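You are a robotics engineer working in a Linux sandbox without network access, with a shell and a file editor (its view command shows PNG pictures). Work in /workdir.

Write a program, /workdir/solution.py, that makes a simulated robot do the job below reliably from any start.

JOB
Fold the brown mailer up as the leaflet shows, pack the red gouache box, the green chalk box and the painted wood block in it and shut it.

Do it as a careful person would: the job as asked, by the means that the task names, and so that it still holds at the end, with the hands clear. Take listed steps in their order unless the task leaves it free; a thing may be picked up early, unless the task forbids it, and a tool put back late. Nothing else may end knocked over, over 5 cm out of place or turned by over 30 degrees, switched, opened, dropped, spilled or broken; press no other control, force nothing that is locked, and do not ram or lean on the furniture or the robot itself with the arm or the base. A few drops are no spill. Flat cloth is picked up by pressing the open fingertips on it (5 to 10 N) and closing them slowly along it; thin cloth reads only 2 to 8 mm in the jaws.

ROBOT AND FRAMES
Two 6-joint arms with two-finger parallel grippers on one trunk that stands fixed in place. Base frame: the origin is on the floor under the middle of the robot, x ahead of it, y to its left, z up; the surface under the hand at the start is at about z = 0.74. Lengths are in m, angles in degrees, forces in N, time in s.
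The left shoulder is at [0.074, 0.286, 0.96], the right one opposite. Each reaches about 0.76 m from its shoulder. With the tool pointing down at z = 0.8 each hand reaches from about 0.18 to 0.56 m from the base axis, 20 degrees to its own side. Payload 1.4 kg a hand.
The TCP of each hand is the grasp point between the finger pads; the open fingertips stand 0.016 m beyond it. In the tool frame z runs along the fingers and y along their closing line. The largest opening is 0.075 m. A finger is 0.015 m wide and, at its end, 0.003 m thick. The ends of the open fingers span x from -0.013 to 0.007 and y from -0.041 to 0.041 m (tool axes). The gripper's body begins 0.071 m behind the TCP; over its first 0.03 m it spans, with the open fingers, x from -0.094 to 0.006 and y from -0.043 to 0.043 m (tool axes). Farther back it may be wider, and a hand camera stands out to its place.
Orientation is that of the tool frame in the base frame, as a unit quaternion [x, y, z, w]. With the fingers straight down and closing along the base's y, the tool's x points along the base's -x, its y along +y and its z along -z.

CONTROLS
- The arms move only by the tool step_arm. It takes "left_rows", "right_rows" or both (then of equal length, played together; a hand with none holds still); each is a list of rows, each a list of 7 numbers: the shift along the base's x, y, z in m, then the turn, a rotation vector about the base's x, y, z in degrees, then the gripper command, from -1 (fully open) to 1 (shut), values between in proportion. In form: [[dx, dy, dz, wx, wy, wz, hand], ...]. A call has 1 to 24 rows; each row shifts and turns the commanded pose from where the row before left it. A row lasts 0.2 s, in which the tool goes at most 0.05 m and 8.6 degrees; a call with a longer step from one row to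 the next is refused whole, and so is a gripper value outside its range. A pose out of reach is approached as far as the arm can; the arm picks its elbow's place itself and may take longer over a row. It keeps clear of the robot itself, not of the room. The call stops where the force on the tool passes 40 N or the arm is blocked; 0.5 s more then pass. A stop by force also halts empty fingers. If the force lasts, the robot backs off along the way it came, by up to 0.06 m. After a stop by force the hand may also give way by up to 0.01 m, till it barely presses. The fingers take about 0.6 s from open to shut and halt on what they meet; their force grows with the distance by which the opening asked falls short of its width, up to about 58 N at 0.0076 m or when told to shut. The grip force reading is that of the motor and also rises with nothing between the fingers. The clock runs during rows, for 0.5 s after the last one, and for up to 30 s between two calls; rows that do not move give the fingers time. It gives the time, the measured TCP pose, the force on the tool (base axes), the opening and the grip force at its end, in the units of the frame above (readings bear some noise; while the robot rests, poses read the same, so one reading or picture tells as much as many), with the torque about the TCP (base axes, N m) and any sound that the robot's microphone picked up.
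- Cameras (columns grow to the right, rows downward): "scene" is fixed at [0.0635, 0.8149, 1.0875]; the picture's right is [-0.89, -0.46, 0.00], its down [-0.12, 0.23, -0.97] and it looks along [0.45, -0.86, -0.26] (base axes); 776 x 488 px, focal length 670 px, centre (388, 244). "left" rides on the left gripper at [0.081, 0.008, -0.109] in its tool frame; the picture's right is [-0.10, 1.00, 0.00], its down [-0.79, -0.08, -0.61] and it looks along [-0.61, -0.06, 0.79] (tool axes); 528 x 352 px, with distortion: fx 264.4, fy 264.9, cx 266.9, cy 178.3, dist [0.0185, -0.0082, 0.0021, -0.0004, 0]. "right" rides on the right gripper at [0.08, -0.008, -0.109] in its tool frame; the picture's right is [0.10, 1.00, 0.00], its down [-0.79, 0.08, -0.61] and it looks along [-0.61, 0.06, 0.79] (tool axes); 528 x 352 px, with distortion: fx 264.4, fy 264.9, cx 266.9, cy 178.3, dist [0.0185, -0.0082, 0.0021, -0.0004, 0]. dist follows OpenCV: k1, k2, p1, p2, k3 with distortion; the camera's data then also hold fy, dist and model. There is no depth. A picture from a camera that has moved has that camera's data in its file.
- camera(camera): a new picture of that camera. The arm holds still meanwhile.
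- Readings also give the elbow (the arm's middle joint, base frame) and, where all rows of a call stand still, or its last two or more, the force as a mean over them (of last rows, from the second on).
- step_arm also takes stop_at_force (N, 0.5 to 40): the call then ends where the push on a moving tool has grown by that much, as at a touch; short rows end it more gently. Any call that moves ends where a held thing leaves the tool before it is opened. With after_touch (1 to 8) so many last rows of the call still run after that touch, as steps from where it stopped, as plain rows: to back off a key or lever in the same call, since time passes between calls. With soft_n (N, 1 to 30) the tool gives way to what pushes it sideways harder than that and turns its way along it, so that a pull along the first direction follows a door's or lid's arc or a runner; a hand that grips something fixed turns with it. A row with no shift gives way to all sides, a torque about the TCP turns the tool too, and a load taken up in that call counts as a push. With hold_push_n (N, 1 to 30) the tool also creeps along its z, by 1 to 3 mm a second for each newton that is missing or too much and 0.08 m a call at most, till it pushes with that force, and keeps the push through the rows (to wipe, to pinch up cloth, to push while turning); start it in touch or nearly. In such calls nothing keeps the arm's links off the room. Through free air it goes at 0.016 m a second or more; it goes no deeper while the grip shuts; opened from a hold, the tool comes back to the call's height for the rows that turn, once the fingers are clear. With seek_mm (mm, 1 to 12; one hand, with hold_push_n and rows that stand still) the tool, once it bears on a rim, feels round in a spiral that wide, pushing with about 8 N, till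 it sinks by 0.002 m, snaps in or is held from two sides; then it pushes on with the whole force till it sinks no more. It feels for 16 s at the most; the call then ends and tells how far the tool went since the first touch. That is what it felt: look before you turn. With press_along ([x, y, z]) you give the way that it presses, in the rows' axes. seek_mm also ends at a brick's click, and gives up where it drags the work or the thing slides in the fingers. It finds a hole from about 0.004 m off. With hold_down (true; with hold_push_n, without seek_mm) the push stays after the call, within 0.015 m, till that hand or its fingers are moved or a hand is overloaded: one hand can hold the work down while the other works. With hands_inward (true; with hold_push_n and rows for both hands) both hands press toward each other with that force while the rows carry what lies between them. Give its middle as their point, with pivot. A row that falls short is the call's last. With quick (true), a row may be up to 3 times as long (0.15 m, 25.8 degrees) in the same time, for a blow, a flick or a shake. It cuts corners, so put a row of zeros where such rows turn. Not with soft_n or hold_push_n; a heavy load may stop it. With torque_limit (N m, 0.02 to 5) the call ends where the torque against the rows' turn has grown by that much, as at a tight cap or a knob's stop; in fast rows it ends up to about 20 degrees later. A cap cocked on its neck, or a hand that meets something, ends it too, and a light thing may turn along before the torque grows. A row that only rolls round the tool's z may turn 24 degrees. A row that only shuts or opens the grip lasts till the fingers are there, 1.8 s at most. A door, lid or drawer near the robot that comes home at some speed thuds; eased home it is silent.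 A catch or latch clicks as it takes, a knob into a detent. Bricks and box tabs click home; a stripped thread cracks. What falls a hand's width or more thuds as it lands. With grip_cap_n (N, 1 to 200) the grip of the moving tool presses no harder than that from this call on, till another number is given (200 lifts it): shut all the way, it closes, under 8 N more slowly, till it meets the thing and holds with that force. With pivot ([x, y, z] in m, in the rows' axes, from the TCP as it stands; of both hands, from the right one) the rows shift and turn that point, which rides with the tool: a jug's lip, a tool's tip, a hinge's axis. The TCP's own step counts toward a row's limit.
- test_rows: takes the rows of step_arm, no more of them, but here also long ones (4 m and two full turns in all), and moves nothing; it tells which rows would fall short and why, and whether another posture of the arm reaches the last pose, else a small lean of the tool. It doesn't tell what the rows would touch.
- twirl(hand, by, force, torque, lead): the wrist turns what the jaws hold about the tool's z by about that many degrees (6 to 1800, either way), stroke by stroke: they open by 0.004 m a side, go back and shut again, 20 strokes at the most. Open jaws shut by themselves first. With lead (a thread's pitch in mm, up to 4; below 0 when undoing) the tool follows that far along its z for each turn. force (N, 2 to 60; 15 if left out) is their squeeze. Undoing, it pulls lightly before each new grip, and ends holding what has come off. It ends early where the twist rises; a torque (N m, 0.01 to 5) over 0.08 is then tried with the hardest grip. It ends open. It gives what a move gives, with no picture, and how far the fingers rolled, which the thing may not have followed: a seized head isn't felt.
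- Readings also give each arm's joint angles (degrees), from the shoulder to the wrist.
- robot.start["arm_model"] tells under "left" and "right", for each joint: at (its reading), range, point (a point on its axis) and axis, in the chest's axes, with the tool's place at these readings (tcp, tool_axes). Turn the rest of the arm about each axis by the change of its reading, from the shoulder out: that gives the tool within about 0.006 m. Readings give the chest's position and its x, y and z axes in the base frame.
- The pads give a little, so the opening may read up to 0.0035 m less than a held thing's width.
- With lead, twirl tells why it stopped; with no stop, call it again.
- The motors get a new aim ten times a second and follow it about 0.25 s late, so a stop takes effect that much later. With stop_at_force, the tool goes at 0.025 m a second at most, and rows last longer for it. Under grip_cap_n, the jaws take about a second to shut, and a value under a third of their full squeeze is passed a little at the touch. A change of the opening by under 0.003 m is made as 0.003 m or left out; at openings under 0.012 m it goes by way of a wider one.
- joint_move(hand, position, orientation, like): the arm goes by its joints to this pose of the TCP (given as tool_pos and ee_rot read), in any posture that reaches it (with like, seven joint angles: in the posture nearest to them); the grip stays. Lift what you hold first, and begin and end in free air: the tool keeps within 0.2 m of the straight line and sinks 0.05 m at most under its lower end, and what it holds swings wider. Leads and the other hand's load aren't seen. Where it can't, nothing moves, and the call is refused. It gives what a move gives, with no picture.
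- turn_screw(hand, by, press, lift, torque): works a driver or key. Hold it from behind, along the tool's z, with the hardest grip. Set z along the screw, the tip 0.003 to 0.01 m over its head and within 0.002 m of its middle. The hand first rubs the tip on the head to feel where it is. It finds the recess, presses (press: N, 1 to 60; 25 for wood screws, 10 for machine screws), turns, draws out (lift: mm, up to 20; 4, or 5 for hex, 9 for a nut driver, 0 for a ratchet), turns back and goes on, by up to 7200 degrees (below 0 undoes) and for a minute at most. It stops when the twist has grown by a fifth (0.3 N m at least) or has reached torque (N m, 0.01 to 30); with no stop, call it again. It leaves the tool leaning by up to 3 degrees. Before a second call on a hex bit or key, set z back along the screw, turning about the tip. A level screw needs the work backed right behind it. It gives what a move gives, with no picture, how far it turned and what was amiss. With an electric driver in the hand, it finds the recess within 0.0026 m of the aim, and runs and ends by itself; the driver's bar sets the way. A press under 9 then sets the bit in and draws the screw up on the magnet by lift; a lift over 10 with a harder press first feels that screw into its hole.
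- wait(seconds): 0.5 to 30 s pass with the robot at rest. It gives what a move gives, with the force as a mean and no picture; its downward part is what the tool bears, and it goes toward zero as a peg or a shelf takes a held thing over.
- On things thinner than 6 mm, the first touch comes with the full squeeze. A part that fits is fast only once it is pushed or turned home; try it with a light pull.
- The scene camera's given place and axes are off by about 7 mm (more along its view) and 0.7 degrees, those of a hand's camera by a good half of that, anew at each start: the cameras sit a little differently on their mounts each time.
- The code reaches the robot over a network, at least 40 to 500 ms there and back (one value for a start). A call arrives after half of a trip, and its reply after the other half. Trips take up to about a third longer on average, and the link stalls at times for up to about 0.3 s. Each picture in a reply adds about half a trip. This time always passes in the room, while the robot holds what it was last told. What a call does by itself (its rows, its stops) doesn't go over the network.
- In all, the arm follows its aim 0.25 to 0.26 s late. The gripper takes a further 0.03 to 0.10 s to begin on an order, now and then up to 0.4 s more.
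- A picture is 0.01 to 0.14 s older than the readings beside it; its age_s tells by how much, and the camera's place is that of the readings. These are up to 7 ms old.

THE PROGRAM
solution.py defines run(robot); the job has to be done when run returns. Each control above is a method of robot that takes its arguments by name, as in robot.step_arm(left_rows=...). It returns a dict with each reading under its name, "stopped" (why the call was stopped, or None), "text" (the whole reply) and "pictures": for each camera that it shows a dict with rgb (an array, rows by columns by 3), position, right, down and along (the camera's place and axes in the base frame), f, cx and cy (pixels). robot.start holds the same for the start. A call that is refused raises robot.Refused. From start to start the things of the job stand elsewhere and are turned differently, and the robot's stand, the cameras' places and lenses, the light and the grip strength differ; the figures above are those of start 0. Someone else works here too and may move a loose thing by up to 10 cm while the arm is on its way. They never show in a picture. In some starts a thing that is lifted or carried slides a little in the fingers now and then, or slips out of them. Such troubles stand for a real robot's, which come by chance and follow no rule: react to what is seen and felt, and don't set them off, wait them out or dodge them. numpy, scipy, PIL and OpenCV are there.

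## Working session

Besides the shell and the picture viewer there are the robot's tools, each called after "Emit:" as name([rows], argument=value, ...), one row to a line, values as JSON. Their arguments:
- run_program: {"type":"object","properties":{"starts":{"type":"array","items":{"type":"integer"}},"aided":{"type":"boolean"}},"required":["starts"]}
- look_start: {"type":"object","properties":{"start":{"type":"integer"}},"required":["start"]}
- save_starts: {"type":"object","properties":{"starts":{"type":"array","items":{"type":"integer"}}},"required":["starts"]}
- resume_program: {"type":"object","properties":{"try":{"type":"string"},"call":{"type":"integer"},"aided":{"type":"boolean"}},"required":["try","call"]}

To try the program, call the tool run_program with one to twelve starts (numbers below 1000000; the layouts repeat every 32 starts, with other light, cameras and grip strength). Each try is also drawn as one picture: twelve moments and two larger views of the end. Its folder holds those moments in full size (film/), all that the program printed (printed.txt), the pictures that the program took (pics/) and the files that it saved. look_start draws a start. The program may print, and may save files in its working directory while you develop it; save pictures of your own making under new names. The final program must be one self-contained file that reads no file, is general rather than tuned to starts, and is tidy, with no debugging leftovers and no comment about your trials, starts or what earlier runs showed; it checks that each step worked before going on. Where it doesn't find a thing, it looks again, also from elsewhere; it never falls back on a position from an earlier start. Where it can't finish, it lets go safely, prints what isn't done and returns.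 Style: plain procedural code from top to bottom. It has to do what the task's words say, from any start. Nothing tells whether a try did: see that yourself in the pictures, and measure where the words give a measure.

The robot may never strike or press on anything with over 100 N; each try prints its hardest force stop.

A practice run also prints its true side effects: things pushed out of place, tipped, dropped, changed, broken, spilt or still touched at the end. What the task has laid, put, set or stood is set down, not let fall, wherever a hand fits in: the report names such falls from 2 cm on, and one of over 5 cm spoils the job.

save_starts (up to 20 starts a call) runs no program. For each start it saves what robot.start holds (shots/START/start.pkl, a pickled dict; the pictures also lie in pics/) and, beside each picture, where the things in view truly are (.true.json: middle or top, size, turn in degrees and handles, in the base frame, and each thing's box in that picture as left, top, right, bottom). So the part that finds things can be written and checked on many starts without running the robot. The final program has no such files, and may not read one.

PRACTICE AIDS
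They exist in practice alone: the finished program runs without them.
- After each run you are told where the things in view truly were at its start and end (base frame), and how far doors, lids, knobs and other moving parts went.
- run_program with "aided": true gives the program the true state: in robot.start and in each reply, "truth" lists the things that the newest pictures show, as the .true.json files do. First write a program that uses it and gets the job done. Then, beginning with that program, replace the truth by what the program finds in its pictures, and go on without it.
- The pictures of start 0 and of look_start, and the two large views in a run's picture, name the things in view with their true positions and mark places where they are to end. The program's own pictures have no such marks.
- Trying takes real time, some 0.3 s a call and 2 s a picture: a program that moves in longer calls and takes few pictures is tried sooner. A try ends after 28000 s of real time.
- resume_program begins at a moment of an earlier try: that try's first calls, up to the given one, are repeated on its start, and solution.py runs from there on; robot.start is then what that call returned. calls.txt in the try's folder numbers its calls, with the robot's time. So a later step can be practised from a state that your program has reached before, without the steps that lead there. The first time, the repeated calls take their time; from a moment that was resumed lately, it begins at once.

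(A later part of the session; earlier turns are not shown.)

```bash
cd /workdir; cat motion.py
```

```text
import numpy as np
from scipy.spatial.transform import Rotation

HANDS = {1: 'left', -1: 'right'}       # a hand is named by the sign of y on its side
TABLE = 740.0
FINGER_TIP = 16.0
OPEN = 75.0
LIMITS = np.array([[-148, 173], [-88, 118], [2, 175], [-88, 88], [2, 178], [-118, 118.0]])
STIFFNESS = np.array([80, 80, 80, 10, 10, 10.0])
FRICTION_LAG = np.array([0.3, 1.45, 1.0, 1.7, 1.5, 1.8])
FLANGE = np.array([[0, 0, 1.0], [0, 1, 0], [-1, 0, 0]])
DOWN = np.diag([-1.0, 1, -1])
state = {}


class Trouble(Exception):
    pass


def sin(angle):
    return np.sin(np.radians(angle))


def cos(angle):
    return np.cos(np.radians(angle))


def rot_x(angle):
    c, s = cos(angle), sin(angle)
    return np.array([[1, 0, 0], [0, c, -s], [0, s, c]])


def rot_y(angle):
    c, s = cos(angle), sin(angle)
    return np.array([[c, 0, s], [0, 1, 0], [-s, 0, c]])


def rot_z(angle):
    c, s = cos(angle), sin(angle)
    return np.array([[c, -s, 0], [s, c, 0], [0, 0, 1]])


def turn_vector(rot):
    return Rotation.from_matrix(rot).as_rotvec(degrees=True)


def turn_matrix(vector):
    return Rotation.from_rotvec(vector, degrees=True).as_matrix()


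def wrap(angle, period=360):
    return (angle + period / 2) % period - period / 2


def forward(hand, q):
    rot = rot_z(-hand * q[0])
    pos = np.array([60, 300 * hand, 960.0]) + rot @ [20, 0, 0]
    rot = rot @ rot_y(q[1])
    pos = pos + rot @ [0, 0, 264]
    rot = rot @ rot_y(q[2] - 90)
    pos = pos + rot @ [245, 0, 60]
    rot = rot @ rot_y(q[3])
    pos = pos + rot @ [74, 0, 0]
    rot = rot @ rot_z(hand * (q[4] - 90)) @ rot_x(-hand * q[5])
    return pos + rot @ [166.3, 0, -44], rot @ FLANGE


def inverse(hand, pos, rot):
    wrist = pos - 166.3 * rot[:, 2] - 44 * rot[:, 0] - [60, 300 * hand, 960]
    azimuth = np.degrees(np.arctan2(wrist[1], wrist[0]))
    m = rot_z(-azimuth) @ rot @ FLANGE.T
    pitch, yaw, roll = np.degrees([np.arctan2(-m[2, 0], m[0, 0]), np.arcsin(m[1, 0]), np.arctan2(-m[1, 2], m[1, 1])])
    out, up = np.hypot(wrist[0], wrist[1]) - 20 - 74 * cos(pitch), wrist[2] + 74 * sin(pitch)
    span, forearm = np.hypot(out, up), np.hypot(245, 60)
    rise = np.arctan2(up, out) + np.arccos(min(1, (264 ** 2 + span ** 2 - forearm ** 2) / (528 * span)))
    dip = np.degrees(np.arctan2(60, 245) - np.arctan2(up - 264 * np.sin(rise), out - 264 * np.cos(rise)))
    rise = np.degrees(rise)
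    q = np.array([-hand * azimuth, 90 - rise, dip + rise, pitch - dip, 90 + hand * yaw, -hand * roll])
    return q, min((q - LIMITS[:, 0]).min(), (LIMITS[:, 1] - q).min(), 264 + forearm - span)


def tip_of(hand, q):
    pos, rot = forward(hand, q)
    return pos + FINGER_TIP * rot[:, 2], rot


def reading(hand, name):
    return np.array(state['reply'][HANDS[hand] + '_' + name])


def read_pose(hand):
    return 1000 * reading(hand, 'tool_pos'), Rotation.from_quat(reading(hand, 'ee_rot')).as_matrix()


def read_joints(hand):
    return inverse(hand, *read_pose(hand))[0]


def true_tip(hand, q):
    at, rot = tip_of(hand, q + state[hand]['offsets'])
    return at + state[hand]['shift'], rot


def read_tip(hand):
    return true_tip(hand, read_joints(hand))


def read_gap(hand):
    return 1000 * float(reading(hand, 'finger_gap'))


def start_from_readings(hand):
    arm = state[hand]
    at, rot = read_tip(hand)
    arm.update(command=read_pose(hand), joints=read_joints(hand), heading=np.zeros(6))
    arm['aim'] = dict(at=at, rot=rot, gap=arm['aim']['gap'] if 'aim' in arm else read_gap(hand), push=np.zeros(3))


def path(hand, keys):
    points = [state[hand]['aim']]
    for key in keys:
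        first = points[-1]
        last = {name: np.asarray(key.get(name, first[name]), float) for name in first}
        turn = turn_vector(last['rot'] @ first['rot'].T)
        rows = int(np.ceil(max(np.linalg.norm(last['at'] - first['at']) / key.get('step', 35), np.linalg.norm(turn) / 7,
                               abs(last['gap'] - first['gap']) / 25, key.get('rows', 1))))
        for t in np.arange(1, rows + 1) / rows:
            point = {name: first[name] + t * (last[name] - first[name]) for name in ('at', 'gap', 'push')}
            points.append(dict(point, rot=turn_matrix(t * turn) @ first['rot']))
    return points[1:]


def command_for(hand, point):
    arm = state[hand]
    q, margin = inverse(hand, point['at'] - arm['shift'] - FINGER_TIP * point['rot'][:, 2], point['rot'])
    if margin < 0:
        raise Trouble('a place is out of reach of the %s arm %s %s %s' % (HANDS[hand], point['at'].round(), q.round(), margin))
    state['margin'] = min(state.get('margin', 99), margin)
    levers = np.array([tip_of(hand, q + 0.01 * axis)[0] - tip_of(hand, q)[0] for axis in np.eye(6)]) / np.radians(0.01) / 1000
    q = q - arm['offsets']
    arm['heading'] = np.clip(arm['heading'] + (q - arm['joints']) / 0.25, -1, 1)
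    arm['joints'], arm['aim'] = q, point
    return forward(hand, q + FRICTION_LAG * arm['heading'] + np.degrees(levers @ point['push'] / STIFFNESS))


def move_both(keys, **options):
    poses = {}
    for hand in keys:
        arm = state[hand]
        poses[hand] = [(*arm['command'], arm['aim']['gap'])]
        poses[hand] += [(*command_for(hand, point), point['gap']) for point in path(hand, keys[hand])]
        arm['command'] = poses[hand][-1][:2]
    rows = {hand: [] for hand in keys}
    for i in range(1, max(map(len, poses.values()))):
        steps = {}
        for hand, p in poses.items():
            a, b = p[min(i - 1, len(p) - 1)], p[min(i, len(p) - 1)]
            steps[hand] = (b[0] - a[0]) / 1000, turn_vector(b[1] @ a[1].T), np.clip(1 - 2 * b[2] / OPEN, -1, 1)
        parts = int(max(max(np.linalg.norm(shift) / 0.049, np.linalg.norm(turn) / 8.5) for shift, turn, _ in steps.values())) + 1
        for hand, (shift, turn, grip) in steps.items():
            rows[hand] += [np.r_[shift / parts, turn / parts, grip].tolist()] * parts
    for i in range(0, len(rows[hand]), 24):
        reply = state['robot'].step_arm(**{HANDS[h] + '_rows': rows[h][i:i + 24] for h in rows}, **options)
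        state['reply'] = reply
        if reply['stopped'] or 'out of reach' in reply['text']:
            for hand in keys:
                start_from_readings(hand)
            raise Trouble('a move was cut short: ' + reply['text'])


def move(hand, *keys, **options):
    move_both({hand: keys}, **options)


def pause(seconds):
    state['reply'] = state['robot'].wait(seconds=seconds)
```

```bash
cd /workdir; cat steps.py
```

```text
from vision import *
def note(tag, hand=None): pass


def place(hand, ahead, out, up):
    """Point given from the middle of the base panel: away from the robot, towards the hand's side, above the table."""
    x, y, yaw = state[hand].get('box', state['box'])
    return np.array([x, y, TABLE]) + rot_z(wrap(yaw, 90)) @ [ahead, hand * out, up]


def tool_axes(hand, lean, pitch=0, spin=0):
    """The body leans out to the hand's side by lean and back to the robot by pitch; spin turns the camera inwards."""
    return rot_x(-hand * lean) @ rot_y(-pitch) @ rot_z(hand * spin) @ DOWN


def key(hand, ahead, out, up, lean, pitch=0, spin=0, gap=0, finger=0, push=(0, 0, 0), **pace):
    """finger 1: the point is the tip of the outer finger, -1: of the inner one. push: ahead, out, up."""
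    rot = rot_z(wrap(state[hand].get('box', state['box'])[2], 90)) @ tool_axes(hand, lean, pitch, spin)
    at = place(hand, ahead, out, up) - finger * hand * max(gap, 0) / 2 * rot[:, 1]
    return dict(at=at, rot=rot, gap=gap, push=place(hand, *push) - place(hand, 0, 0, 0), **pace)


def rise(hand, up=150):
    at = state[hand]['aim']['at']
    return [dict(push=np.zeros(3), at=at + [0, 0, 6]), dict(at=[at[0], at[1], max(TABLE + up, at[2] + 6)])]


def look_with_both(x, y, out, up, lean, pitch, spin, gap=OPEN):
    move_both({hand: [dict(at=[x, y + hand * out, TABLE + up], rot=tool_axes(hand, lean, pitch, spin), gap=gap)] for hand in HANDS})
    return [take_picture(hand) for hand in HANDS]


def survey():
    """Finds the blank and calibrates both arms on its outline."""
    best = {hand: (0, None, None) for hand in HANDS}
    for view in [(340, 40, 190, 200, 0, 0, -50), (380, 40, 260, 190, 0, 0, -85), (310, 40, 150, 200, 0, 0, 0)]:
        for picture in look_with_both(*view):
            score, pose = search_blank(picture)
            if score > best[picture['hand']][0]:
                best[picture['hand']] = score, picture, pose
        if min(score for score, *_ in best.values()) > 0.5:
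            break
    if min(score for score, *_ in best.values()) < 0.35:
        raise Trouble('the flat mailer was not found')
    views = [best[hand][1:] for hand in HANDS]
    pose = views[0][1]
    middle = pose[:2] + rot_z(pose[2])[:2, 1] * 60
    x, y = np.clip(middle[0], 370, 420), np.clip(middle[1], -30, 90)
    for ahead, *view in [(-30, 120, 130, 35, 0, 0, 40), (20, 150, 130, 10, -5, -70, 0), (-40, 110, 110, 15, 15, -25, 20),
                         (10, 110, 110, 45, -10, 20, 60), (-30, 110, 60, 40, 5, -10, 0), (30, 170, 70, 5, 20, -80, 0),
                         (20, 130, 170, 20, 10, -45, 75), (-20, 190, 60, 0, 0, -20, 30), (-10, 150, 90, 15, -5, -40, 0)]:
        views += [(picture, None) for picture in look_with_both(x + ahead, y, *view)]
    wide = look_with_both(330, 40, 190, 200, 0, 0, 60)
    x, errors = calibrate(views, pose)
    state['box'] = x[:3]
    for hand in HANDS:
        arm = state[hand]
        arm['aim']['at'], arm['aim']['rot'] = true_tip(hand, arm['joints'])
    state['dev'] = views, wide, x, errors
    state['free'] = table_seen([picture for picture, _ in views] + wide) | (footprint(state['box']) > 0)


def room_ahead():
    """How far the table is free in front of the robot."""
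    blocked = cv2.morphologyEx(np.uint8(~state['free']), cv2.MORPH_OPEN, np.ones((15, 15))) > 0
    x, y, _ = np.moveaxis(map_points(), -1, 0)
    return x[blocked & (x > 560) & (abs(y - 20) < 170)].min(initial=800)


def look_at_blank(guess):
    middle = guess[:2] + rot_z(guess[2])[:2, 1] * 60
    pictures = look_with_both(np.clip(middle[0] - 50, 310, 400), np.clip(middle[1], -30, 90), 130, 190, 5, 0, -20, 0)
    pose, _, agreeing = fit_mailer(pictures, guess, {}, reaches=(30, 20, 12, 6, 3), doubt=(40, 40, 15))
    if agreeing < 150:
        pose, _, agreeing = fit_mailer(pictures, max(map(search_blank, pictures), key=lambda match: match[0])[1], {})
    if agreeing < 100:
        raise Trouble('the flat mailer was lost from sight')
    state['box'] = pose
    state['agree'] = agreeing


def on_blank(pose, points):
    return np.asarray(points) @ rot_z(pose[2])[:2, :2].T + pose[:2]


def drag_blank(poses):
    """Two fingertips press on the blank, far apart, and take it through these poses."""
    spots = np.array([(side * u, v) for side in (1, -1) for u, v in [(113, -90), (113, 90), (108, 185), (125, 0), (200, 0)]])
    tracks = np.array([on_blank(pose, spots) for pose in poses])
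    apart = tracks[:, :, None] - tracks[:, None]
    cost = {hand: (np.maximum(240 - tracks[..., 0], 0) + np.maximum(np.hypot(tracks[..., 0] - 60, tracks[..., 1] - 300 * hand) - 510, 0)).max(0) for hand in HANDS}
    merit = np.minimum(apart[..., 1].min(0), 260) - 4 * (cost[1][:, None] + cost[-1])
    chosen = dict(zip(HANDS, np.unravel_index(merit.argmax(), merit.shape)))

    print(spots[chosen[1]], spots[chosen[-1]])
    def touch(hand, i, up, force=0, pull=(0, 0), **pace):
        x, y = tracks[i, chosen[hand]]
        rot = tool_axes(hand, np.clip(22 - hand * y / 12, 0, 25), np.clip((x - 330) / 8, 0, 25), np.clip(x - 340, -70, 0))
        return dict(at=[x, y, TABLE + up], rot=rot, gap=0, push=[*pull, -force], **pace)

    def pulling(hand, i):
        way = tracks[i, chosen[hand]] - tracks[i - 1, chosen[hand]]
        return touch(hand, i, CARD, 5, friction[hand] * way / (np.linalg.norm(way) + 0.3) + extra[hand])

    move_both({hand: [touch(hand, 0, 70), touch(hand, 0, 25), touch(hand, 0, 12, rows=2), touch(hand, 0, CARD, step=3), touch(hand, 0, CARD, 5, rows=3)] for hand in HANDS})
    note('press', 2)
    friction, extra = {hand: 2.5 for hand in HANDS}, {hand: np.zeros(2) for hand in HANDS}
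    for part in np.array_split(np.arange(1, len(poses)), 3) + [[-1, -1]]:
        move_both({hand: [pulling(hand, i) for i in part] for hand in HANDS})
        note('drag', 2)
        for hand in HANDS:
            extra[hand] = np.clip(extra[hand] + 0.12 * (state[hand]['aim']['at'] - read_tip(hand)[0])[:2], -3, 3)
    move_both({hand: [touch(hand, -1, CARD, 3, rows=2), touch(hand, -1, 10), touch(hand, -1, 70)] for hand in HANDS})


def turn_blank():
    """Lays the blank crosswise, with the lid before one hand and the front wall before the other."""
    far = room_ahead() - 15
    state['lid_hand'] = hand = 1 if cos(state['box'][2]) > 0 else -1
    goal = np.array([np.clip(far - 245, 355, 400), 20 - 70 * hand, 90 - 90 * hand])
    corners = np.vstack(CORNERS)[:, :2]
    print('far', far, 'goal', goal)
    for _ in range(6):
        pose = state['box']
        change = np.r_[goal[:2] - pose[:2], wrap(goal[2] - pose[2])]
        if abs(change[2]) < 4 and np.hypot(*change[:2]) < 15:
            return
        change /= np.ceil(max(abs(change[2]) / 50, np.hypot(*change[:2]) / 130))
        poses = pose + np.outer(np.linspace(0, 1, 4 + int(max(abs(change[2]) / 3, np.hypot(*change[:2]) / 8))), change)
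        for later in poses[1:]:
            later[0] -= max(0, on_blank(later, corners)[:, 0].max() - max(far, on_blank(pose, corners)[:, 0].max()))
        drag_blank(poses)
        look_at_blank(poses[-1])
        note('seen')
        print('   wanted', poses[-1], 'got', state['box'], state['agree'])
    raise Trouble('the flat mailer would not turn')


def hold(hand, ahead, out, lean, pitch=0, force=15, over=110):
    k = lambda up, **more: key(hand, ahead, out, up, lean, pitch, **more)
    return [k(over), k(25), k(12, rows=2), k(CARD, step=3), k(CARD, push=(0, 0, -force), rows=3)]


def lift_edge(hand, ahead, hinge, length, pitch=0, tops=(45, 65)):
    """Presses a finger's pad against the edge of a flat flap and takes it up, so that it stays off the table."""
    edge = hinge + length
    k = lambda out, up, lean=8, **more: key(hand, ahead, out, up + 6 * sin(pitch), lean, pitch, gap=60, finger=1, **more)
    arc = lambda a, f=8, **more: k(hinge + length * cos(a), length * sin(a), 8 - min(a, 24), push=(0, -f * cos(a), -f * sin(a) / 2), **more)
    for top in tops:
        move(hand, k(edge + 10, 45), k(edge + 10, 20), k(edge + 10, 7, rows=2), k(edge + 10, 0, step=3), k(edge + 10, 0, push=(0, 0, -2)),
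             k(edge, 0, push=(0, -3, -2), step=3), k(edge, 0, push=(0, -8, -4), rows=4))
        move(hand, arc(1, rows=2), arc(14, rows=4), arc(28, rows=4), *[arc(a) for a in range(32, top + 1, 4)])
        note('top', hand)
        move(hand, arc(top, 0, rows=2), k(edge + 12, 50, rows=4))
    note('set', hand)


def settle(hand, times=2):
    """Leans harder until the fingertips have got to where they are meant to be."""
    for _ in range(times):
        aim = state[hand]['aim']
        move(hand, dict(push=aim['push'] + np.clip((aim['at'] - read_tip(hand)[0]) * [0.3, 0.3, 0.5], -4, 4), rows=2))


def on_wall(hand, angle, lean, reach=52, **more):
    """Shut fingertips on the outside of the front or back wall as it stands at this angle."""
    return key(hand, 20, 56.5 + reach * cos(angle) + 3 * sin(angle), 1.5 + reach * sin(angle) - 3 * cos(angle), lean, **more)


def overfold_wall(hand, first, angle, lean=40):
    push = lambda a: np.interp(a, [30, 140], [0, 5]) * np.array([0, -sin(a), cos(a)])
    move(hand, *[on_wall(hand, a, lean, push=push(a)) for a in np.linspace(first, angle, 12)])
    settle(hand)
    note('over', hand)
    pause(4)
    move(hand, *[on_wall(hand, a, lean) for a in np.linspace(angle, 60, 5)[1:]])


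def pinch_flap(hand, ahead, hinge, pitch):
    under = lambda out, up, **more: key(hand, ahead, out, up, 48, pitch, gap=60, finger=1, **more)
    move(hand, under(hinge + 110, 40), under(hinge + 100, 8), under(hinge + 53, 8, step=12),
         key(hand, ahead, hinge + 44 * cos(42), 1.5 + 44 * sin(42), 48, pitch, rows=6), dict(rows=4), grip_cap_n=25)


def back_wall(hand, angle=143):
    move(hand, *hold(hand, 10, 10, 42))
    lift_edge(-hand, 25, 56.5, 68.5)
    move(hand, *rise(hand, 60), key(hand, 0, 330, 90, 10))
    move(-hand, key(-hand, 0, 130, 100, 20), *hold(-hand, -20, -165, 38, over=80))
    lift_edge(hand, 0, 235.3, 63.7)
    move(-hand, *rise(-hand, 40), *hold(-hand, 0, 25, 55, force=18, over=70))
    note('hold', -hand)
    pinch_flap(hand, 0, 235.3, 20)
    note('pinch', hand)

    def holding_tuck(back, slope, gap=0, beyond=0, pull=2):
        out, up = 56.5 + 178.8 * cos(back) + (44 + beyond) * cos(slope), 1.5 + 178.8 * sin(back) + (44 + beyond) * sin(slope)
        return key(hand, 0, out, up, 90 - slope, 20, gap=gap, push=(0, pull * cos(back), pull * sin(back)))

    move(hand, *[holding_tuck(*shape) for shape in np.linspace((0, 42), (85, 72), 17)[1:]])
    note('up', hand)
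    pause(2)
    move(hand, *[holding_tuck(*shape, pull=1) for shape in np.linspace((85, 72), (45, 52), 7)[1:]],
         dict(holding_tuck(45, 52, 40, pull=0), rows=4), holding_tuck(45, 52, 40, 45, 0))
    note('let go', hand)
    move(hand, key(hand, 10, 320, 150, 35), key(hand, 10, 300, 25, 35), key(hand, 10, 200, 15, 35), on_wall(hand, 35, 35, step=12))
    note('under', hand)
    overfold_wall(hand, 45, angle)
    move(hand, key(hand, 10, 190, 60, 40))
    note('free', hand)
    move(-hand, *rise(-hand, 60), key(-hand, 20, 200, 100, 10))


def front_wall(hand, angle=146):
    move(-hand, key(-hand, 0, 190, 270, 25, 35), key(-hand, 0, 0, 275, 10, 38), key(-hand, 0, -25, 200, 0, 30), key(-hand, -20, -20, 40, 0, 30), *hold(-hand, -20, 20, 0, 30, over=30))
    note('hold', -hand)
    move(hand, key(hand, 20, 145, 25, 45), key(hand, 20, 140, 8, 45), on_wall(hand, 10, 45, 58, rows=2))
    overfold_wall(hand, 25, angle, 48)
    move(hand, key(hand, 10, 130, 110, 30), key(hand, 0, 330, 150, 20))
    note('free', hand)


def turn_box(hand, x=400, y=0):
    """Takes the front wall and turns the box so that the lid is at the far side."""
    grip = lambda up, gap, out=-58, **more: key(hand, -35, out, up, 0, 20, gap=gap, **more)
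    move(hand, *rise(hand, 60), grip(110, 0, -20), grip(110, 50, -64), grip(42, 50, -62), grip(42, 0, rows=4), dict(rows=4))
    note('grip', hand)
    first, aim = state['box'], state[hand]['aim']
    change = np.r_[[x, y] - first[:2], wrap(-90 - first[2])]
    middle = np.r_[first[:2], 0]
    move(hand, *[dict(at=middle + np.r_[t * change[:2], 0] + rot_z(t * change[2]) @ (aim['at'] - middle), rot=rot_z(t * change[2]) @ aim['rot'])
                 for t in np.linspace(0, 1, 21)[1:]])
    state['box'] = first + change
    note('turned', hand)
    move(hand, dict(gap=40, rows=4), *rise(hand, 130))
    note('free', hand)


def let_go(hand, gap=40, back=70):
    aim = state[hand]['aim']
    return [dict(gap=gap, push=np.zeros(3), rows=3), dict(at=aim['at'] - back * aim['rot'][:, 2])]


def hold_base(hand):
    return hold(hand, -20, 42, 10, 20, over=100)


def on_ear(end, angle, wall, up, reach=38):
    """A point just outside the ear of the back wall (end 1) or of the front wall (end -1): ahead, out, up."""
    inward = reach * sin(angle) - 4 * cos(angle)
    return end * (56.5 + up * cos(wall) - inward * sin(wall)), 87.4 + reach * cos(angle) + 4 * sin(angle), 1.5 + up * sin(wall) + inward * cos(wall)


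def back_ear(hand, angle=152):
    sweeping = lambda a: key(hand, *on_ear(1, a, np.interp(a, [90, 150], [80, 70]), 30, 36), 46, np.interp(a, [0, 70], [-5, 35]), np.interp(a, [40, 110], [0, 35]))
    move(hand, key(hand, 20, 220, 80, 46, 10), key(hand, 95, 190, 35, 46, -5), key(hand, 95, 126, 30, 46, -5, step=15))
    for part in np.split(np.linspace(0, angle, 18), 3):
        move(hand, *map(sweeping, part))
        note('sweep', hand)
    pause(4)
    move(hand, *map(sweeping, (130, 110, 90)), key(hand, 5, 150, 55, 46, 30, 20))
    note('free', hand)


def erect_back(hand):
    on_wing = lambda ahead, out=115, **more: key(hand, ahead, out, 112, 58, 12, **more)
    move(hand, key(hand, 40, 230, 110, 50, 10), on_wing(150, 190), on_wing(150), on_wing(56, step=10), dict(rows=3))
    note('erect', hand)
    move(hand, on_wing(100, step=8), on_wing(100, 200))
    note('free', hand)


def front_ear(hand):
    def far_finger(ahead, out, up, gap=64, **more):
        return key(hand, ahead - gap / 2, out, up, 46, 0, -90, gap=gap, **more)

    move(hand, far_finger(0, 200, 50), far_finger(-88, 190, 25), far_finger(-88, 128, 22, step=15),
         *[far_finger(*on_ear(-1, a, 82, 26)) for a in np.linspace(0, 115, 12)])
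    note('sweep', hand)
    move(hand, far_finger(-30, 60, 22, 40, rows=3), far_finger(-50, 56, 22, 10, rows=4), dict(rows=5), grip_cap_n=25)
    note('over', hand)
    move(hand, far_finger(-25, 70, 22, 50, rows=4), far_finger(-22, 100, 22, 54, rows=3), far_finger(-22, 150, 70, 54))
    note('free', hand)


def ears(hand):
    move_both({-hand: hold_base(-hand), hand: [key(hand, -20, 190, 120, 30, 20)]})
    note('hold', -hand)
    back_ear(hand)
    front_ear(hand)
    move(-hand, *rise(-hand, 110))


def raise_side(hand, ahead=-15, pitch=20):
    def along(outer, reach, slope, gap=0, beyond=0, pull=0, **more):
        out, up = 90.7 + reach * cos(outer) + beyond * cos(slope), 1.5 + reach * sin(outer) + beyond * sin(slope)
        return key(hand, ahead, out, up, 90 - slope, pitch, gap=gap, push=(0, pull * cos(outer), pull * sin(outer)), **more)

    pinch_flap(hand, ahead, 165, pitch)
    note('pinch', hand)
    move(hand, *[along(outer, 76, slope, 0, 44, 1) for outer, slope in np.linspace((0, 42), (66, 66), 10)[1:]])
    note('up', hand)
    move(hand, along(66, 76, 66, 14, 44, rows=4), along(66, 70, 66, 14, step=12), along(66, 70, 66), dict(rows=7), grip_cap_n=10)
    note('deep', hand)
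    move(hand, *[along(outer, 70, slope) for outer, slope in np.linspace((66, 66), (10, 104), 12)[1:]])
    note('bent', hand)
    pause(3)
    move(hand, along(25, 70, 85, rows=4), along(25, 70, 85, 36, rows=4), along(25, 70, 85, 36, 90))
    note('let go', hand)


def roll_side(hand, ahead=-15, pitch=20):
    def astride(outer, inner, **more):
        """The tips of both fingers: out, up."""
        (out, up), (across, higher) = np.add(outer, inner) / 2, np.subtract(inner, outer)
        return key(hand, ahead, out, up, np.degrees(np.arctan2(higher, -across)), pitch, gap=np.hypot(across, higher), **more)

    move(hand, astride((225, 100), (180, 135)), astride((215, 40), (175, 85)), astride((160, 42), (120, 87), step=15), astride((115, 50), (75, 93), step=12))
    note('in', hand)
    move(hand, astride((96, 55), (52, 86), rows=3))
    note('65', hand)
    move(hand, astride((95, 48), (50, 64), rows=3))
    note('100', hand)
    move(hand, astride((95, 30), (54, 33), rows=4))
    note('140', hand)
    move(hand, astride((94, 20), (60, 20), rows=3))
    note('150', hand)
    move(hand, astride((92.5, 20), (82, 20), rows=4), dict(rows=4), grip_cap_n=25)
    note('near', hand)
    move(hand, key(hand, ahead, 87.3, 20, 0, pitch), dict(rows=6))
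    note('shut', hand)
    move(hand, key(hand, ahead, 87.3, 14, 0, pitch, push=(0, 0, -12), rows=5))
    note('down', hand)
    move(hand, key(hand, ahead, 87.3, 20, 0, pitch, gap=26, rows=4), key(hand, ahead, 87.3, 110, 0, pitch, gap=26))
    note('free', hand)


def side(hand):
    move_both({-hand: hold_base(-hand), hand: [key(hand, -29, 220, 120, 15, 20, gap=60)]})
    note('hold', -hand)
    lift_edge(hand, -29, 165, 72.5, 10, (48, 75))
    raise_side(hand)


def look_at_box(loose):
    x, y, _ = state['box']
    pictures = look_with_both(x - 70, y, 150, 170, 10, 15, -50, 0)
    state['box'], state['folds'], state['agree'] = fit_mailer(pictures, state['box'], state['folds'], loose)
    return pictures
```

```bash
cd /workdir; cat vision.py
```

```text
import cv2
from scipy.ndimage import map_coordinates
from scipy.optimize import least_squares
from motion import *

CARD = 3.0
BACKLASH = np.array([0.15, 0.07, 0, 0.1, 0.1, 0.15])
FINGER = np.array([(6.5, 6.5, -9), (6.5, 3.0, 16), (6.5, 0.5, 16), (-5, 0.5, 16), (-19, 1.1, 4)])
MAP_CORNER, MAP_CELL, MAP_SIZE = np.array([0.0, -700]), 3.0, (300, 500)


def mirrored(half):
    return half + [(-u, v) for u, v in half[::-1]]


def mailer_panels():
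    """name: parent, a point of the crease, its axis, outline. In the flat blank u runs along the front wall and v towards the lid."""
    panels = {'base': (None, (0, 0), (1, 0), mirrored([(90.7, -56.5), (90.7, 56.5)])),
              'front': ('base', (0, -56.5), (-1, 0), mirrored([(88.5, -125.2), (88.5, -56.5)])),
              'back': ('base', (0, 56.5), (1, 0), mirrored([(88.5, 56.5), (88.5, 125.7)])),
              'lid': ('back', (0, 125.7), (1, 0), mirrored([(81, 125.7), (81, 235.3)])),
              'tuck': ('lid', (0, 235.3), (1, 0), mirrored([(77, 235.3), (77, 277), (74.5, 288), (66, 296), (55, 299)]))}
    ear = [(87.4, 60), (141, 61), (141, 107), (118, 121), (87.4, 123)]
    for side in (1, -1):
        for name, parent, crease, outline in [
                ('front ear', 'front', 87.4, [(u, -v) for u, v in ear]), ('back ear', 'back', 87.4, ear),
                ('outer', 'base', 90.7, [(90.7, -57.7), (159.8, -57.7), (159.8, 57.7), (90.7, 57.7)]),
                ('top', ('outer', side), 159.8, [(159.8, -57.7), (166.7, -53.5), (166.7, 53.5), (159.8, 57.7)]),
                ('inner', ('top', side), 166.7, [(166.7, -53.5), (235, -50.6), (235, -40), (237.5, -38), (237.5, -20), (235, -18),
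                                                 (235, 18), (237.5, 20), (237.5, 38), (235, 40), (235, 50.6), (166.7, 53.5)]),
                ('wing', 'lid', 79.7, [(79.7, 128), (99.5, 132.7), (109, 138.3), (118.3, 146.2), (130.4, 159.3), (142, 175.5), (142, 208), (79.7, 230)])]:
            panels[name, side] = (parent, (side * crease, 0), (0, -side), [(side * u, v) for u, v in outline])
    return panels


def along_edges(corners, spacing, shortest=0):
    points, directions = [], []
    for a, b in zip(corners, corners[1:]):
        length = np.linalg.norm(b - a)
        if length > shortest:
            count = max(1, int(length / spacing))
            points += [a + (b - a) * (i + 0.5) / count for i in range(count)]
            directions += [(b - a) / length] * count
    return np.array(points), np.array(directions)


def panel_edges():
    """For points along all panel edges: the panel's number, the point, the edge's direction and the way out of the panel."""
    parts = []
    for i, corners in enumerate(CORNERS):
        points, directions = along_edges(np.vstack([corners, corners[:1]]), 5, shortest=10)
        outward = np.cross(directions, [0, 0, 1])
        outward *= np.sign(((points - corners.mean(0)) * outward).sum())
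        parts.append((np.full(len(points), i), points, directions, outward))
    return [np.concatenate(part) for part in zip(*parts)]


PANELS = mailer_panels()
CORNERS = [np.c_[outline, np.zeros(len(outline))] for *_, outline in PANELS.values()]
EDGES = panel_edges()


def panel_frames(pose, folds):
    """Rotations and shifts that take each panel from the flat blank to its place in the room."""
    frames = {None: (rot_z(pose[2]), np.array([pose[0], pose[1], TABLE + CARD / 2]))}
    for name, (parent, point, axis, _) in PANELS.items():
        rot, shift = frames[parent]
        folded = rot @ turn_matrix(np.multiply([*axis, 0], folds[name])) if folds.get(name) else rot
        frames[name] = folded, shift + (rot - folded) @ [*point, 0]
    return [np.array(part[1:]) for part in zip(*frames.values())]


def placed(frames, panel, points):
    return np.einsum('nij,nj->ni', frames[0][panel], points) + frames[1][panel]


def given_camera(shot):
    return 1000 * np.array(shot['position']), turn_matrix(turn_vector(np.array([shot['right'], shot['down'], shot['along']]).T))


def start_arm(hand):
    pos, rot = read_pose(hand)
    eye, axes = given_camera(state['reply']['pictures'][HANDS[hand]])
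    mount = rot.T @ (eye - pos), rot.T @ axes
    state[hand] = dict(offsets=np.zeros(6), shift=np.zeros(3), mount=mount, given_mount=mount)
    start_from_readings(hand)


def picture_from(hand, shot):
    arm = state[hand]
    eye, axes = given_camera(shot)
    rot = axes @ arm['given_mount'][1].T
    joints = inverse(hand, eye - rot @ arm['given_mount'][0], rot)[0] - BACKLASH * arm['heading']
    rgb = cv2.GaussianBlur(shot['rgb'].astype(np.float32), (0, 0), 0.7)
    warmth = (rgb[..., 0] - rgb[..., 1]) / (rgb.sum(2) + 20)
    blueness = (rgb[..., 2] - rgb[..., 1]) / (rgb.sum(2) + 20)
    if 'table_colour' not in arm:
        lit = rgb.mean(2) > 70
        green = lit & (warmth + blueness < np.percentile((warmth + blueness)[lit], 8) + 0.04)
        arm['table_colour'] = np.median(warmth[green]), np.median(blueness[green])
    return dict(hand=hand, joints=joints, gap=read_gap(hand), rgb=rgb,
                warmth=(warmth - arm['table_colour'][0]) / 0.105, blueness=(blueness - arm['table_colour'][1]) / 0.105,
                lens=(shot['f'], shot.get('fy', shot['f']), shot['cx'], shot['cy'], *shot.get('dist', [0] * 5)))


def take_picture(hand):
    return picture_from(hand, state['robot'].camera(camera=HANDS[hand])['pictures'][HANDS[hand]])


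def mounted(mount, change):
    return mount[0] + change[3:6], turn_matrix(change[:3]) @ mount[1]


def camera_of(picture, arm=None):
    arm = arm or state[picture['hand']]
    pos, rot = forward(picture['hand'], picture['joints'] + arm['offsets'])
    return pos + arm['shift'] + rot @ arm['mount'][0], rot @ arm['mount'][1], picture['lens']


def project(camera, points):
    pos, axes, (fx, fy, cx, cy, k1, k2, p1, p2, _) = camera
    local = (points - pos) @ axes
    depth = np.maximum(local[..., 2], 1)
    x, y = local[..., 0] / depth, local[..., 1] / depth
    r = np.minimum(x * x + y * y, 2.5)
    bend = 1 + k1 * r + k2 * r * r
    x, y = x * bend + 2 * p1 * x * y + p2 * (r + 2 * x * x), y * bend + p1 * (r + 2 * y * y) + 2 * p2 * x * y
    return np.stack([fx * x + cx, fy * y + cy], -1)


def sample(image, pixels):
    return map_coordinates(image, [pixels[..., 1], pixels[..., 0]], order=1, cval=np.nan)


def across(camera, points, directions, outward):
    """Pixels of points on edges, and there the picture's unit normals to the edges."""
    pixels = project(camera, points)
    normals = (project(camera, points + directions) - pixels)[:, ::-1] * [1, -1]
    normals /= np.linalg.norm(normals, axis=1, keepdims=True) + 1e-9
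    return pixels, normals * np.sign(((project(camera, points + outward) - pixels) * normals).sum(1, keepdims=True))


def profiles(image, pixels, normals, reach):
    return sample(image, pixels[:, None] + np.arange(-reach - 3, reach + 3.1, 0.5)[:, None] * normals[:, None])


def steepest(values, allowed, reach):
    """Place and height of the steepest allowed rise in each profile."""
    rise = np.nan_to_num(values[:, 8:-4] - values[:, 4:-8])
    best = (rise * allowed).argmax(1).clip(1, rise.shape[1] - 2)
    rows = np.arange(len(best))
    a, b, c = rise[rows, best - 1], rise[rows, best], rise[rows, best + 1]
    return (best + np.clip((c - a) / (2 * (2 * b - a - c) + 1e-9), -1, 1)) / 2 - reach, b * allowed[rows, best]


def misses(camera, points, pixels, normals):
    return ((project(camera, points) - pixels) * normals).sum(1)


def find_finger_edges(picture, mount, reach):
    parts = []
    for side in (1, -1):
        points, directions = along_edges((FINGER + [0, picture['gap'] / 2, 0]) * [1, side, 1], 2.5)
        parts.append((points, directions, (points - [0, side * (picture['gap'] / 2 + 3), -15]) / 20))
    points, directions, outward = [np.vstack(part) for part in zip(*parts)]
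    pixels, normals = across((*mount, picture['lens']), points, directions, outward)
    values = profiles(picture['rgb'].mean(2), pixels, normals, reach)
    shift, height = steepest(values, (values[:, :-12] < 85) & (values[:, 12:] > 1.6 * values[:, :-12]), reach)
    return points[height > 15], (pixels + shift[:, None] * normals)[height > 15], normals[height > 15]


def silhouette(camera, frames, shape):
    mask = np.zeros(shape, np.uint8)
    for corners, rot, shift in zip(CORNERS, *frames):
        slab = np.vstack([corners + [0, 0, CARD / 2], corners - [0, 0, CARD / 2]]) @ rot.T + shift
        cv2.fillConvexPoly(mask, cv2.convexHull(np.int32(8 * project(camera, slab).clip(-3000, 3000))), 1, shift=3)
    return mask


def find_outline(picture, camera, frames, reach):
    """Where the mailer's outline really stands out against the table: panel, point on it, pixel, normal."""
    panel, points, directions, outward = EDGES
    turned = (frames[0], 0 * frames[1])
    directions, outward = placed(turned, panel, directions), placed(turned, panel, outward)
    middle = placed(frames, panel, points)
    pixels, normals = across(camera, middle, directions, outward)
    face = np.sign(((project(camera, middle + frames[0][panel, :, 2]) - pixels) * normals).sum(1))
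    points = points + np.outer(face, [0, 0, CARD / 2])
    pixels = project(camera, placed(frames, panel, points))
    covered = silhouette(camera, frames, picture['warmth'].shape).astype(np.float32)
    clear = sample(covered, pixels + 2.5 * normals) + sample(covered, pixels + 5 * normals) < 0.1
    values = -profiles(picture['warmth'], pixels[clear], normals[clear], reach)
    shift, height = steepest(values, (values[:, :-12] < -0.65) & (values[:, 12:] > -0.35), reach)
    found = np.flatnonzero(clear)[height > 0.3]
    return panel[found], points[found], pixels[found] + shift[height > 0.3, None] * normals[found], normals[found]


def map_points(up=0):
    cells = np.moveaxis(np.indices(MAP_SIZE), 0, -1) * MAP_CELL + MAP_CORNER
    return np.dstack([cells, np.full(MAP_SIZE, TABLE + up)])


def map_mask(polygons):
    mask = np.zeros(MAP_SIZE, np.uint8)
    for corners in polygons:
        cv2.fillPoly(mask, [np.int32(8 * (corners[:, :2] - MAP_CORNER)[:, ::-1] / MAP_CELL)], 1, shift=3)
    return mask


def footprint(pose, folds={}):
    return map_mask([corners @ rot.T + shift for corners, rot, shift in zip(CORNERS, *panel_frames(pose, folds))])


def search_blank(picture):
    """Best match of the flat blank in one picture: score (1 is perfect) and pose."""
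    pixels = project(camera_of(picture), map_points())
    warmth, light = sample(picture['warmth'], pixels), sample(picture['rgb'].mean(2), pixels)
    seen = np.float32(1.0 * ((abs(warmth - 1) < 0.45) & (light > 55)) - ((warmth < 0.3) & (light > 55)))
    half, middle, best = 110, np.array(MAP_SIZE) // 2, (-1, None)
    seen = np.pad(seen, half)
    for yaw in range(-180, 180, 4):
        inside = footprint([*(MAP_CORNER + middle * MAP_CELL), yaw])[middle[0] - half:middle[0] + half + 1, middle[1] - half:middle[1] + half + 1]
        inner, rim = inside - cv2.erode(inside, np.ones((17, 17))), cv2.dilate(inside, np.ones((17, 17))) - inside
        template = np.float32(inner / inner.sum() + inside / inside.sum() - 2.0 * rim / rim.sum()) / 4
        _, score, _, (j, i) = cv2.minMaxLoc(cv2.matchTemplate(seen, template, cv2.TM_CCORR))
        if score > best[0]:
            best = score, np.array([*(MAP_CORNER + MAP_CELL * np.array([i, j])), yaw])
    return best


def calibrate(views, pose):
    """Fits both arms' joint offsets and places, their cameras' mounts and the blank's pose. views: a picture and a first guess of the pose in it."""
    def arms_of(x):
        return {hand: dict(offsets=own[:6], shift=own[12:], mount=mounted(state[hand]['given_mount'], own[6:12]))
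                for hand, own in zip(HANDS, np.split(x[3:], 2))}

    def residuals(x):
        frames, arms, parts = panel_frames(x[:3], {}), arms_of(x), [x[3:] / np.tile(np.repeat([3, 3.5, 0.3, 3.5, 8], 3), 2)]
        for picture, (panel, points, *found), fingers in zip(pictures, outlines, finger_edges):
            arm = arms[picture['hand']]
            parts.append(0.3 * misses(camera_of(picture, arm), placed(frames, panel, points), *found))
            parts.append(0.5 * misses((*arm['mount'], picture['lens']), *fingers))
        for picture in pictures[-2:]:
            arm = arms[picture['hand']]
            parts.append((forward(picture['hand'], picture['joints'] + arm['offsets'])[0] + arm['shift'] - forward(picture['hand'], picture['joints'])[0]) / 8)
        return np.concatenate(parts)

    x = np.r_[pose, np.zeros(30)]
    for reach, count in [(14, 2), (9, 2), (16, None), (9, None), (5, None), (3, None)]:
        pictures, arms = [picture for picture, _ in views[:count]], arms_of(x)
        outlines = [find_outline(picture, camera_of(picture, arms[picture['hand']]), panel_frames(guess if reach == 14 else x[:3], {}), reach)
                    for picture, guess in views[:count]]
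        finger_edges = [find_finger_edges(picture, arms[picture['hand']]['mount'], reach) for picture in pictures]
        x = least_squares(residuals, x, loss='soft_l1', f_scale=max(reach / 8, 0.6), ftol=1e-4, x_scale='jac').x
    for hand, arm in arms_of(x).items():
        state[hand].update(arm)
    frames = panel_frames(x[:3], {})
    return x, [misses(camera_of(picture), placed(frames, panel, points), *found) for picture, (panel, points, *found) in zip(pictures, outlines)]


def fit_mailer(pictures, pose, folds, loose={}, reaches=(16, 9, 5, 3), doubt=(15, 15, 5)):
    """Refines the pose and the loose creases (name: doubt in degrees). Also gives the number of outline points that agree."""
    first = np.r_[pose, [folds.get(name, 0) for name in loose]]
    cameras = [camera_of(picture) for picture in pictures]
    frames_of = lambda x: panel_frames(x[:3], {**folds, **dict(zip(loose, x[3:]))})

    def residuals(x):
        frames = frames_of(x)
        errors = [0.3 * misses(camera, placed(frames, panel, points), *found) for camera, (panel, points, *found) in zip(cameras, outlines)]
        return np.concatenate([(x - first) / np.r_[doubt, list(loose.values())], *errors])

    x = first
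    for reach in reaches:
        outlines = [find_outline(picture, camera, frames_of(x), reach) for picture, camera in zip(pictures, cameras)]
        fit = least_squares(residuals, x, loss='soft_l1', f_scale=max(reach / 16, 0.4), ftol=1e-4)
        x = fit.x
    return x[:3], {**folds, **dict(zip(loose, x[3:]))}, int((abs(fit.fun[len(x):]) < 0.75).sum())


def table_seen(pictures):
    """Map of the places at which some picture shows the bare table."""
    seen = np.zeros(MAP_SIZE, bool)
    for picture in pictures:
        bare = (abs(picture['warmth']) < 0.4) & (abs(picture['blueness']) < 0.3) & (picture['rgb'].mean(2) > 45)
        seen |= sample(np.float32(bare), project(camera_of(picture), map_points())) > 0.9
    return seen
```

```bash
cd /workdir; cat devrun.py; cat dry.py; cat t3.py; cat solution.py; cat last; cat sheet.py
```

```text
"""dev wrapper for the real simulator (and the stand-in)"""
import os,time,pickle,traceback,numpy as np
np.set_printoptions(precision=1,suppress=True,linewidth=200)
import steps
from steps import *
SH={'front wall':'F','back wall':'B','lid':'Lid','tuck flap':'T','left ':'l','right ':'r','front ear':'fe','back ear':'be','outer wall':'O','wall top':'t','inner wall':'I','lid wing':'W'}
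def short(n):
    n=n[13:]
    for a,b in SH.items():
        if n==a or (a not in('lid',) and a in n): n=n.replace(a,b)
    return n
def truth(): return state['reply'].get('truth') or []
def true_of(name):
    for t in truth():
        if t['name']==name: return np.array([t['centre'][0]*1000,t['centre'][1]*1000,t['yaw']])
def box_truth(): return true_of('brown mailer')
def true_folds():
    o={}
    for t in truth():
        n=t['name'][13:]
        if 'now' in t and t['name'].startswith('brown mailer '):
            s=1 if n.startswith('right') else -1 if n.startswith('left') else 0; n=n.split(' ',1)[1] if s else n
            n={'front wall':'front','back wall':'back','tuck flap':'tuck','outer wall':'outer','wall top':'top','inner wall':'inner','lid wing':'wing'}.get(n,n); o[(n,s) if s else n]=t['now']
    return o
LAST={}
def note(tag,hand=None):
    o='%3d %3.0f %-6s'%(state['robot'].ncalls,state['reply']['time'],tag); Rb=rot_z(wrap(state['box'][2],90)) if 'box' in state else np.eye(3); I=lambda v:'('+','.join('%d'%round(x) for x in v)+')'
    for h in ([hand] if hand in(1,-1) else list(HANDS) if hand==2 else []):
        p,R=read_tip(h); a=state[h]['aim']; m=np.array([1,h,1])
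        o+=' %s e%s w%.0f F%s g%.0f'%(HANDS[h][0],I((p-a['at'])@Rb*m),np.linalg.norm(turn_vector(R@a['rot'].T)),I(reading(h,'contact_force')@Rb*m),read_gap(h))
    for t in truth():
        if 'now' in t and abs(t['now']-LAST.get(t['name'],0))>1.5: o+=' %s=%d'%(short(t['name']),round(t['now'])); LAST[t['name']]=t['now']
    b=box_truth()
    if b is not None and 'box' in state:
        d=b-state['box']; d[2]=wrap(d[2])
        if np.abs(d-LAST.get('box',0)).max()>1: o+=' box'+I(d); LAST['box']=d
    for t in truth():
        if t['name']=='brown mailer' and t.get('tilt'): o+=' tilt%d'%t['tilt']
    if state.get('margin',99)<6: o+=' margin%d'%state['margin']
    state['margin']=99; r=state['robot']
    o+=' '.join(getattr(r,'heard',[])); r.heard=[]
    if type(r).__name__=='Sim':
        if getattr(r,'clear',999)<45: o+=' CLEAR%d'%r.clear
        r.clear=999; t=r.touch; r.touch={}; g={}
        for (a,b),f in t.items():
            if f>.3 and (hand not in(1,-1) or a.startswith(HANDS[hand]) or 'finger' not in a or b not in('base',)):
                k=a[0]+a.split()[-1].replace('finger','f').split('.')[0]+'|'+(short(' '*13+b) if 'finger' not in b else b); g[k]=max(g.get(k,0),f)
        o+='  {'+' '.join('%s %.0f'%x for x in g.items())+'}'
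    print(o,flush=True)
steps.note=note
class Proxy:
    def __init__(s,r,n): s.r=r; s.ncalls=n; s.heard=[]; s.Refused=r.Refused; s.start=r.start
    def call(s,name,**kw):
        o=getattr(s.r,name)(**kw); s.ncalls+=1
        s.heard+=[' ['+l[:70]+']' for l in o['text'].split('\n') if 'sound' in l.lower() or 'heard' in l or 'microphone' in l]; return o
    def step_arm(s,**k): return s.call('step_arm',**k)
    def camera(s,**k): return s.call('camera',**k)
    def wait(s,**k): return s.call('wait',**k)
    def joint_move(s,**k): return s.call('joint_move',**k)
def begin(robot,resume=None):
    state.clear(); LAST.clear()
    if resume:
        n,st=pickle.load(open('/workdir/runs/%s/%s.pkl'%resume,'rb')); state.update(st,robot=Proxy(robot,n))
        if 'truth' in robot.start: state['reply']['truth']=robot.start['truth']
    else:
        state.update(robot=robot if type(robot).__name__=='Sim' else Proxy(robot,0),reply=robot.start)
        for h in HANDS:
            if robot.start['pictures']: start_arm(h)
            else: state[h]=dict(offsets=np.zeros(6),shift=np.zeros(3)); start_from_readings(h)
def mark(name):
    pickle.dump((state['robot'].ncalls,{k:v for k,v in state.items() if k!='robot'}),open(name+'.pkl','wb')); print('MARK',name,'call',state['robot'].ncalls,'real %.0f'%(time.time()-T0[0]))
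T0=[0]
def guarded(robot,f,resume=None):
    T0[0]=time.time(); begin(robot,resume)
    try: f()
    except Exception: print(traceback.format_exc()[-900:]); mark('failed')
    finally: print('\n'*3000)
def snap(hand=None):
    return state['robot'].camera(camera=HANDS.get(hand,'scene'))
# stand-in
def local(s,exact=True):
    begin(s)
    if exact:
        for h in HANDS: state[h]['offsets']=s.off[HANDS[h]].copy(); start_from_readings(h)
        state['box']=box_truth()
def save(name):
    s=state['robot']; pickle.dump((s.snapshot(),s.vis,{k:v for k,v in state.items() if k!='robot'}),open('/workdir/states/'+name,'wb'))
def load(name):
    from sim import Sim
    snap,vis,st=pickle.load(open('/workdir/states/'+name,'rb')); s=Sim.__new__(Sim); s.__dict__.update(snap); s.vis=vis; s.film=[]; s.hook=None; s.filmdt=None
    state.clear(); state.update(st,robot=s); return s
FAR=[(.33,-.45,0),(.5,-.45,0),(.45,.52,0)]
def look(loose,name=None):
    pics=look_at_box(loose); T=true_folds(); note('look')
    print('      agree',state['agree'],' '.join('%s %.0f/%s'%(k if isinstance(k,str) else k[0]+'%+d'%k[1],state['folds'][k],'%.0f'%T[k] if k in T else '?') for k in loose))
    if name: pickle.dump((pics,T,box_truth(),{k:v for k,v in state.items() if k not in('robot','dev')}),open(name+'.pics','wb'))
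def known():
    state['folds'].update(true_folds())
def preset(folds,box=(.4,0,-90),**kw):
    """stand-in with creases already set: name -> (largest angle, angle now)"""
    from sim import Sim
    import mujoco
    s=Sim(15,mailer=box,items=kw.pop('items',FAR),render=kw.pop('render',False),**kw)
    for h in HANDS: pass
    local(s); move_both({h:[key(h,-40,230,150,20,20)] for h in HANDS})
    for n,(mx,now) in folds.items():
        for c in [c for c in s.cr if c==n or c.split(' ',1)[-1]==n]:
            i=s.cr.index(c); s.amax[i]=np.radians(mx); s.d.qpos[s.ca[i]]=np.radians(now); s.m.qpos_spring[s.ca[i]]=np.radians(now*.84)
    mujoco.mj_forward(s.m,s.d); pause(.5); state['box']=box_truth(); state['folds']=true_folds(); note('preset'); return s
WALLS={'front wall':(140,81),'back wall':(140,81),'tuck flap':(70,10)}
EARS=dict(WALLS,**{'front ear':(160,89),'back ear':(150,87)})
def full(tag='full',cams=(None,1,-1)):
    T={}
    for c in cams:
        for t in snap(c).get('truth') or []: T[t['name']]=t
    state['reply']['truth']=list(T.values()); LAST.clear(); note(tag)
"""run solution.py on the stand-in through the same wrapper"""
import sys,os,runpy,io,contextlib; sys.path.insert(0,'/workdir')
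from sim import Sim
class W:
    def __init__(s,r): s.r=r
    def __getattr__(s,n): return getattr(s.r,n)
os.makedirs('/tmp/dry',exist_ok=True); os.chdir('/tmp/dry'); b=io.StringIO()
with contextlib.redirect_stdout(b): runpy.run_path('/workdir/solution.py')['run'](W(Sim(int(sys.argv[1]),err=1)))
print(b.getvalue().strip())
from devrun import *
s=preset(EARS); s.record(.2); t0=s.t
try:
    side(1); roll_side(1)
except Trouble as e: print(e)
s.sheet(az=180,el=8,dist=.42,at=(.4,.11,.81),n=12,t0=t0+32,t1=s.t-4)
import sys; sys.path.insert(0,'/workdir')
from devrun import *
def go():
    state['box']=box_truth(); hand=1
    move_both({-hand: hold_base(-hand), hand: [key(hand, -20, 190, 120, 30, 20)]})
    def sweeping(a, force=0, **more):
        return key(hand, *on_ear(1, a, 82, 22), 46, np.interp(a, [0, 70], [-5, 35]), np.interp(a, [40, 110], [0, 35]), push=(-force * cos(a), -force * sin(a), 0), **more)
    move(hand, key(hand, 20, 220, 80, 46, 10), key(hand, 92, 190, 30, 46, -5), key(hand, 90, 128, 22, 46, -5, step=15)); note('start',hand); snap(1); snap()
    for a in (0,12,24,36,48,60):
        move(hand,sweeping(a,2,rows=2)); note('%d'%a,hand); snap(1)
        if a==24: snap()
def run(robot): guarded(robot,go,('029_start15','box'))
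#!/bin/bash
d=$(ls -d /workdir/runs/* | sort | tail -1); echo $d; grep -v '^\s*$' $d/printed.txt | cut -c1-${1:-260}
import sys,glob,cv2,numpy as np
d=sorted(glob.glob('/workdir/runs/*'))[-1] if len(sys.argv)<2 or sys.argv[1]=='-' else glob.glob('/workdir/runs/'+sys.argv[1]+'*')[0]
fs=[f for f in sorted(glob.glob(d+'/pics/*.png')) if '/000_' not in f]
if len(sys.argv)>2: fs=[f for f in fs if any(k in f.split('/')[-1] for k in sys.argv[2:])]
ims=[]
for f in fs:
    im=cv2.imread(f)
    im=cv2.resize(im,(528,352),interpolation=cv2.INTER_AREA) if im.shape[1]!=528 else im
    cv2.putText(im,f.split('/')[-1][:-4],(4,16),0,0.55,(0,255,255),2); ims.append(im)
n=min(3,len(ims))
while len(ims)%n: ims.append(0*ims[0])
cv2.imwrite('/workdir/v/s.png',np.vstack([np.hstack(ims[i:i+n]) for i in range(0,len(ims),n)]))
```

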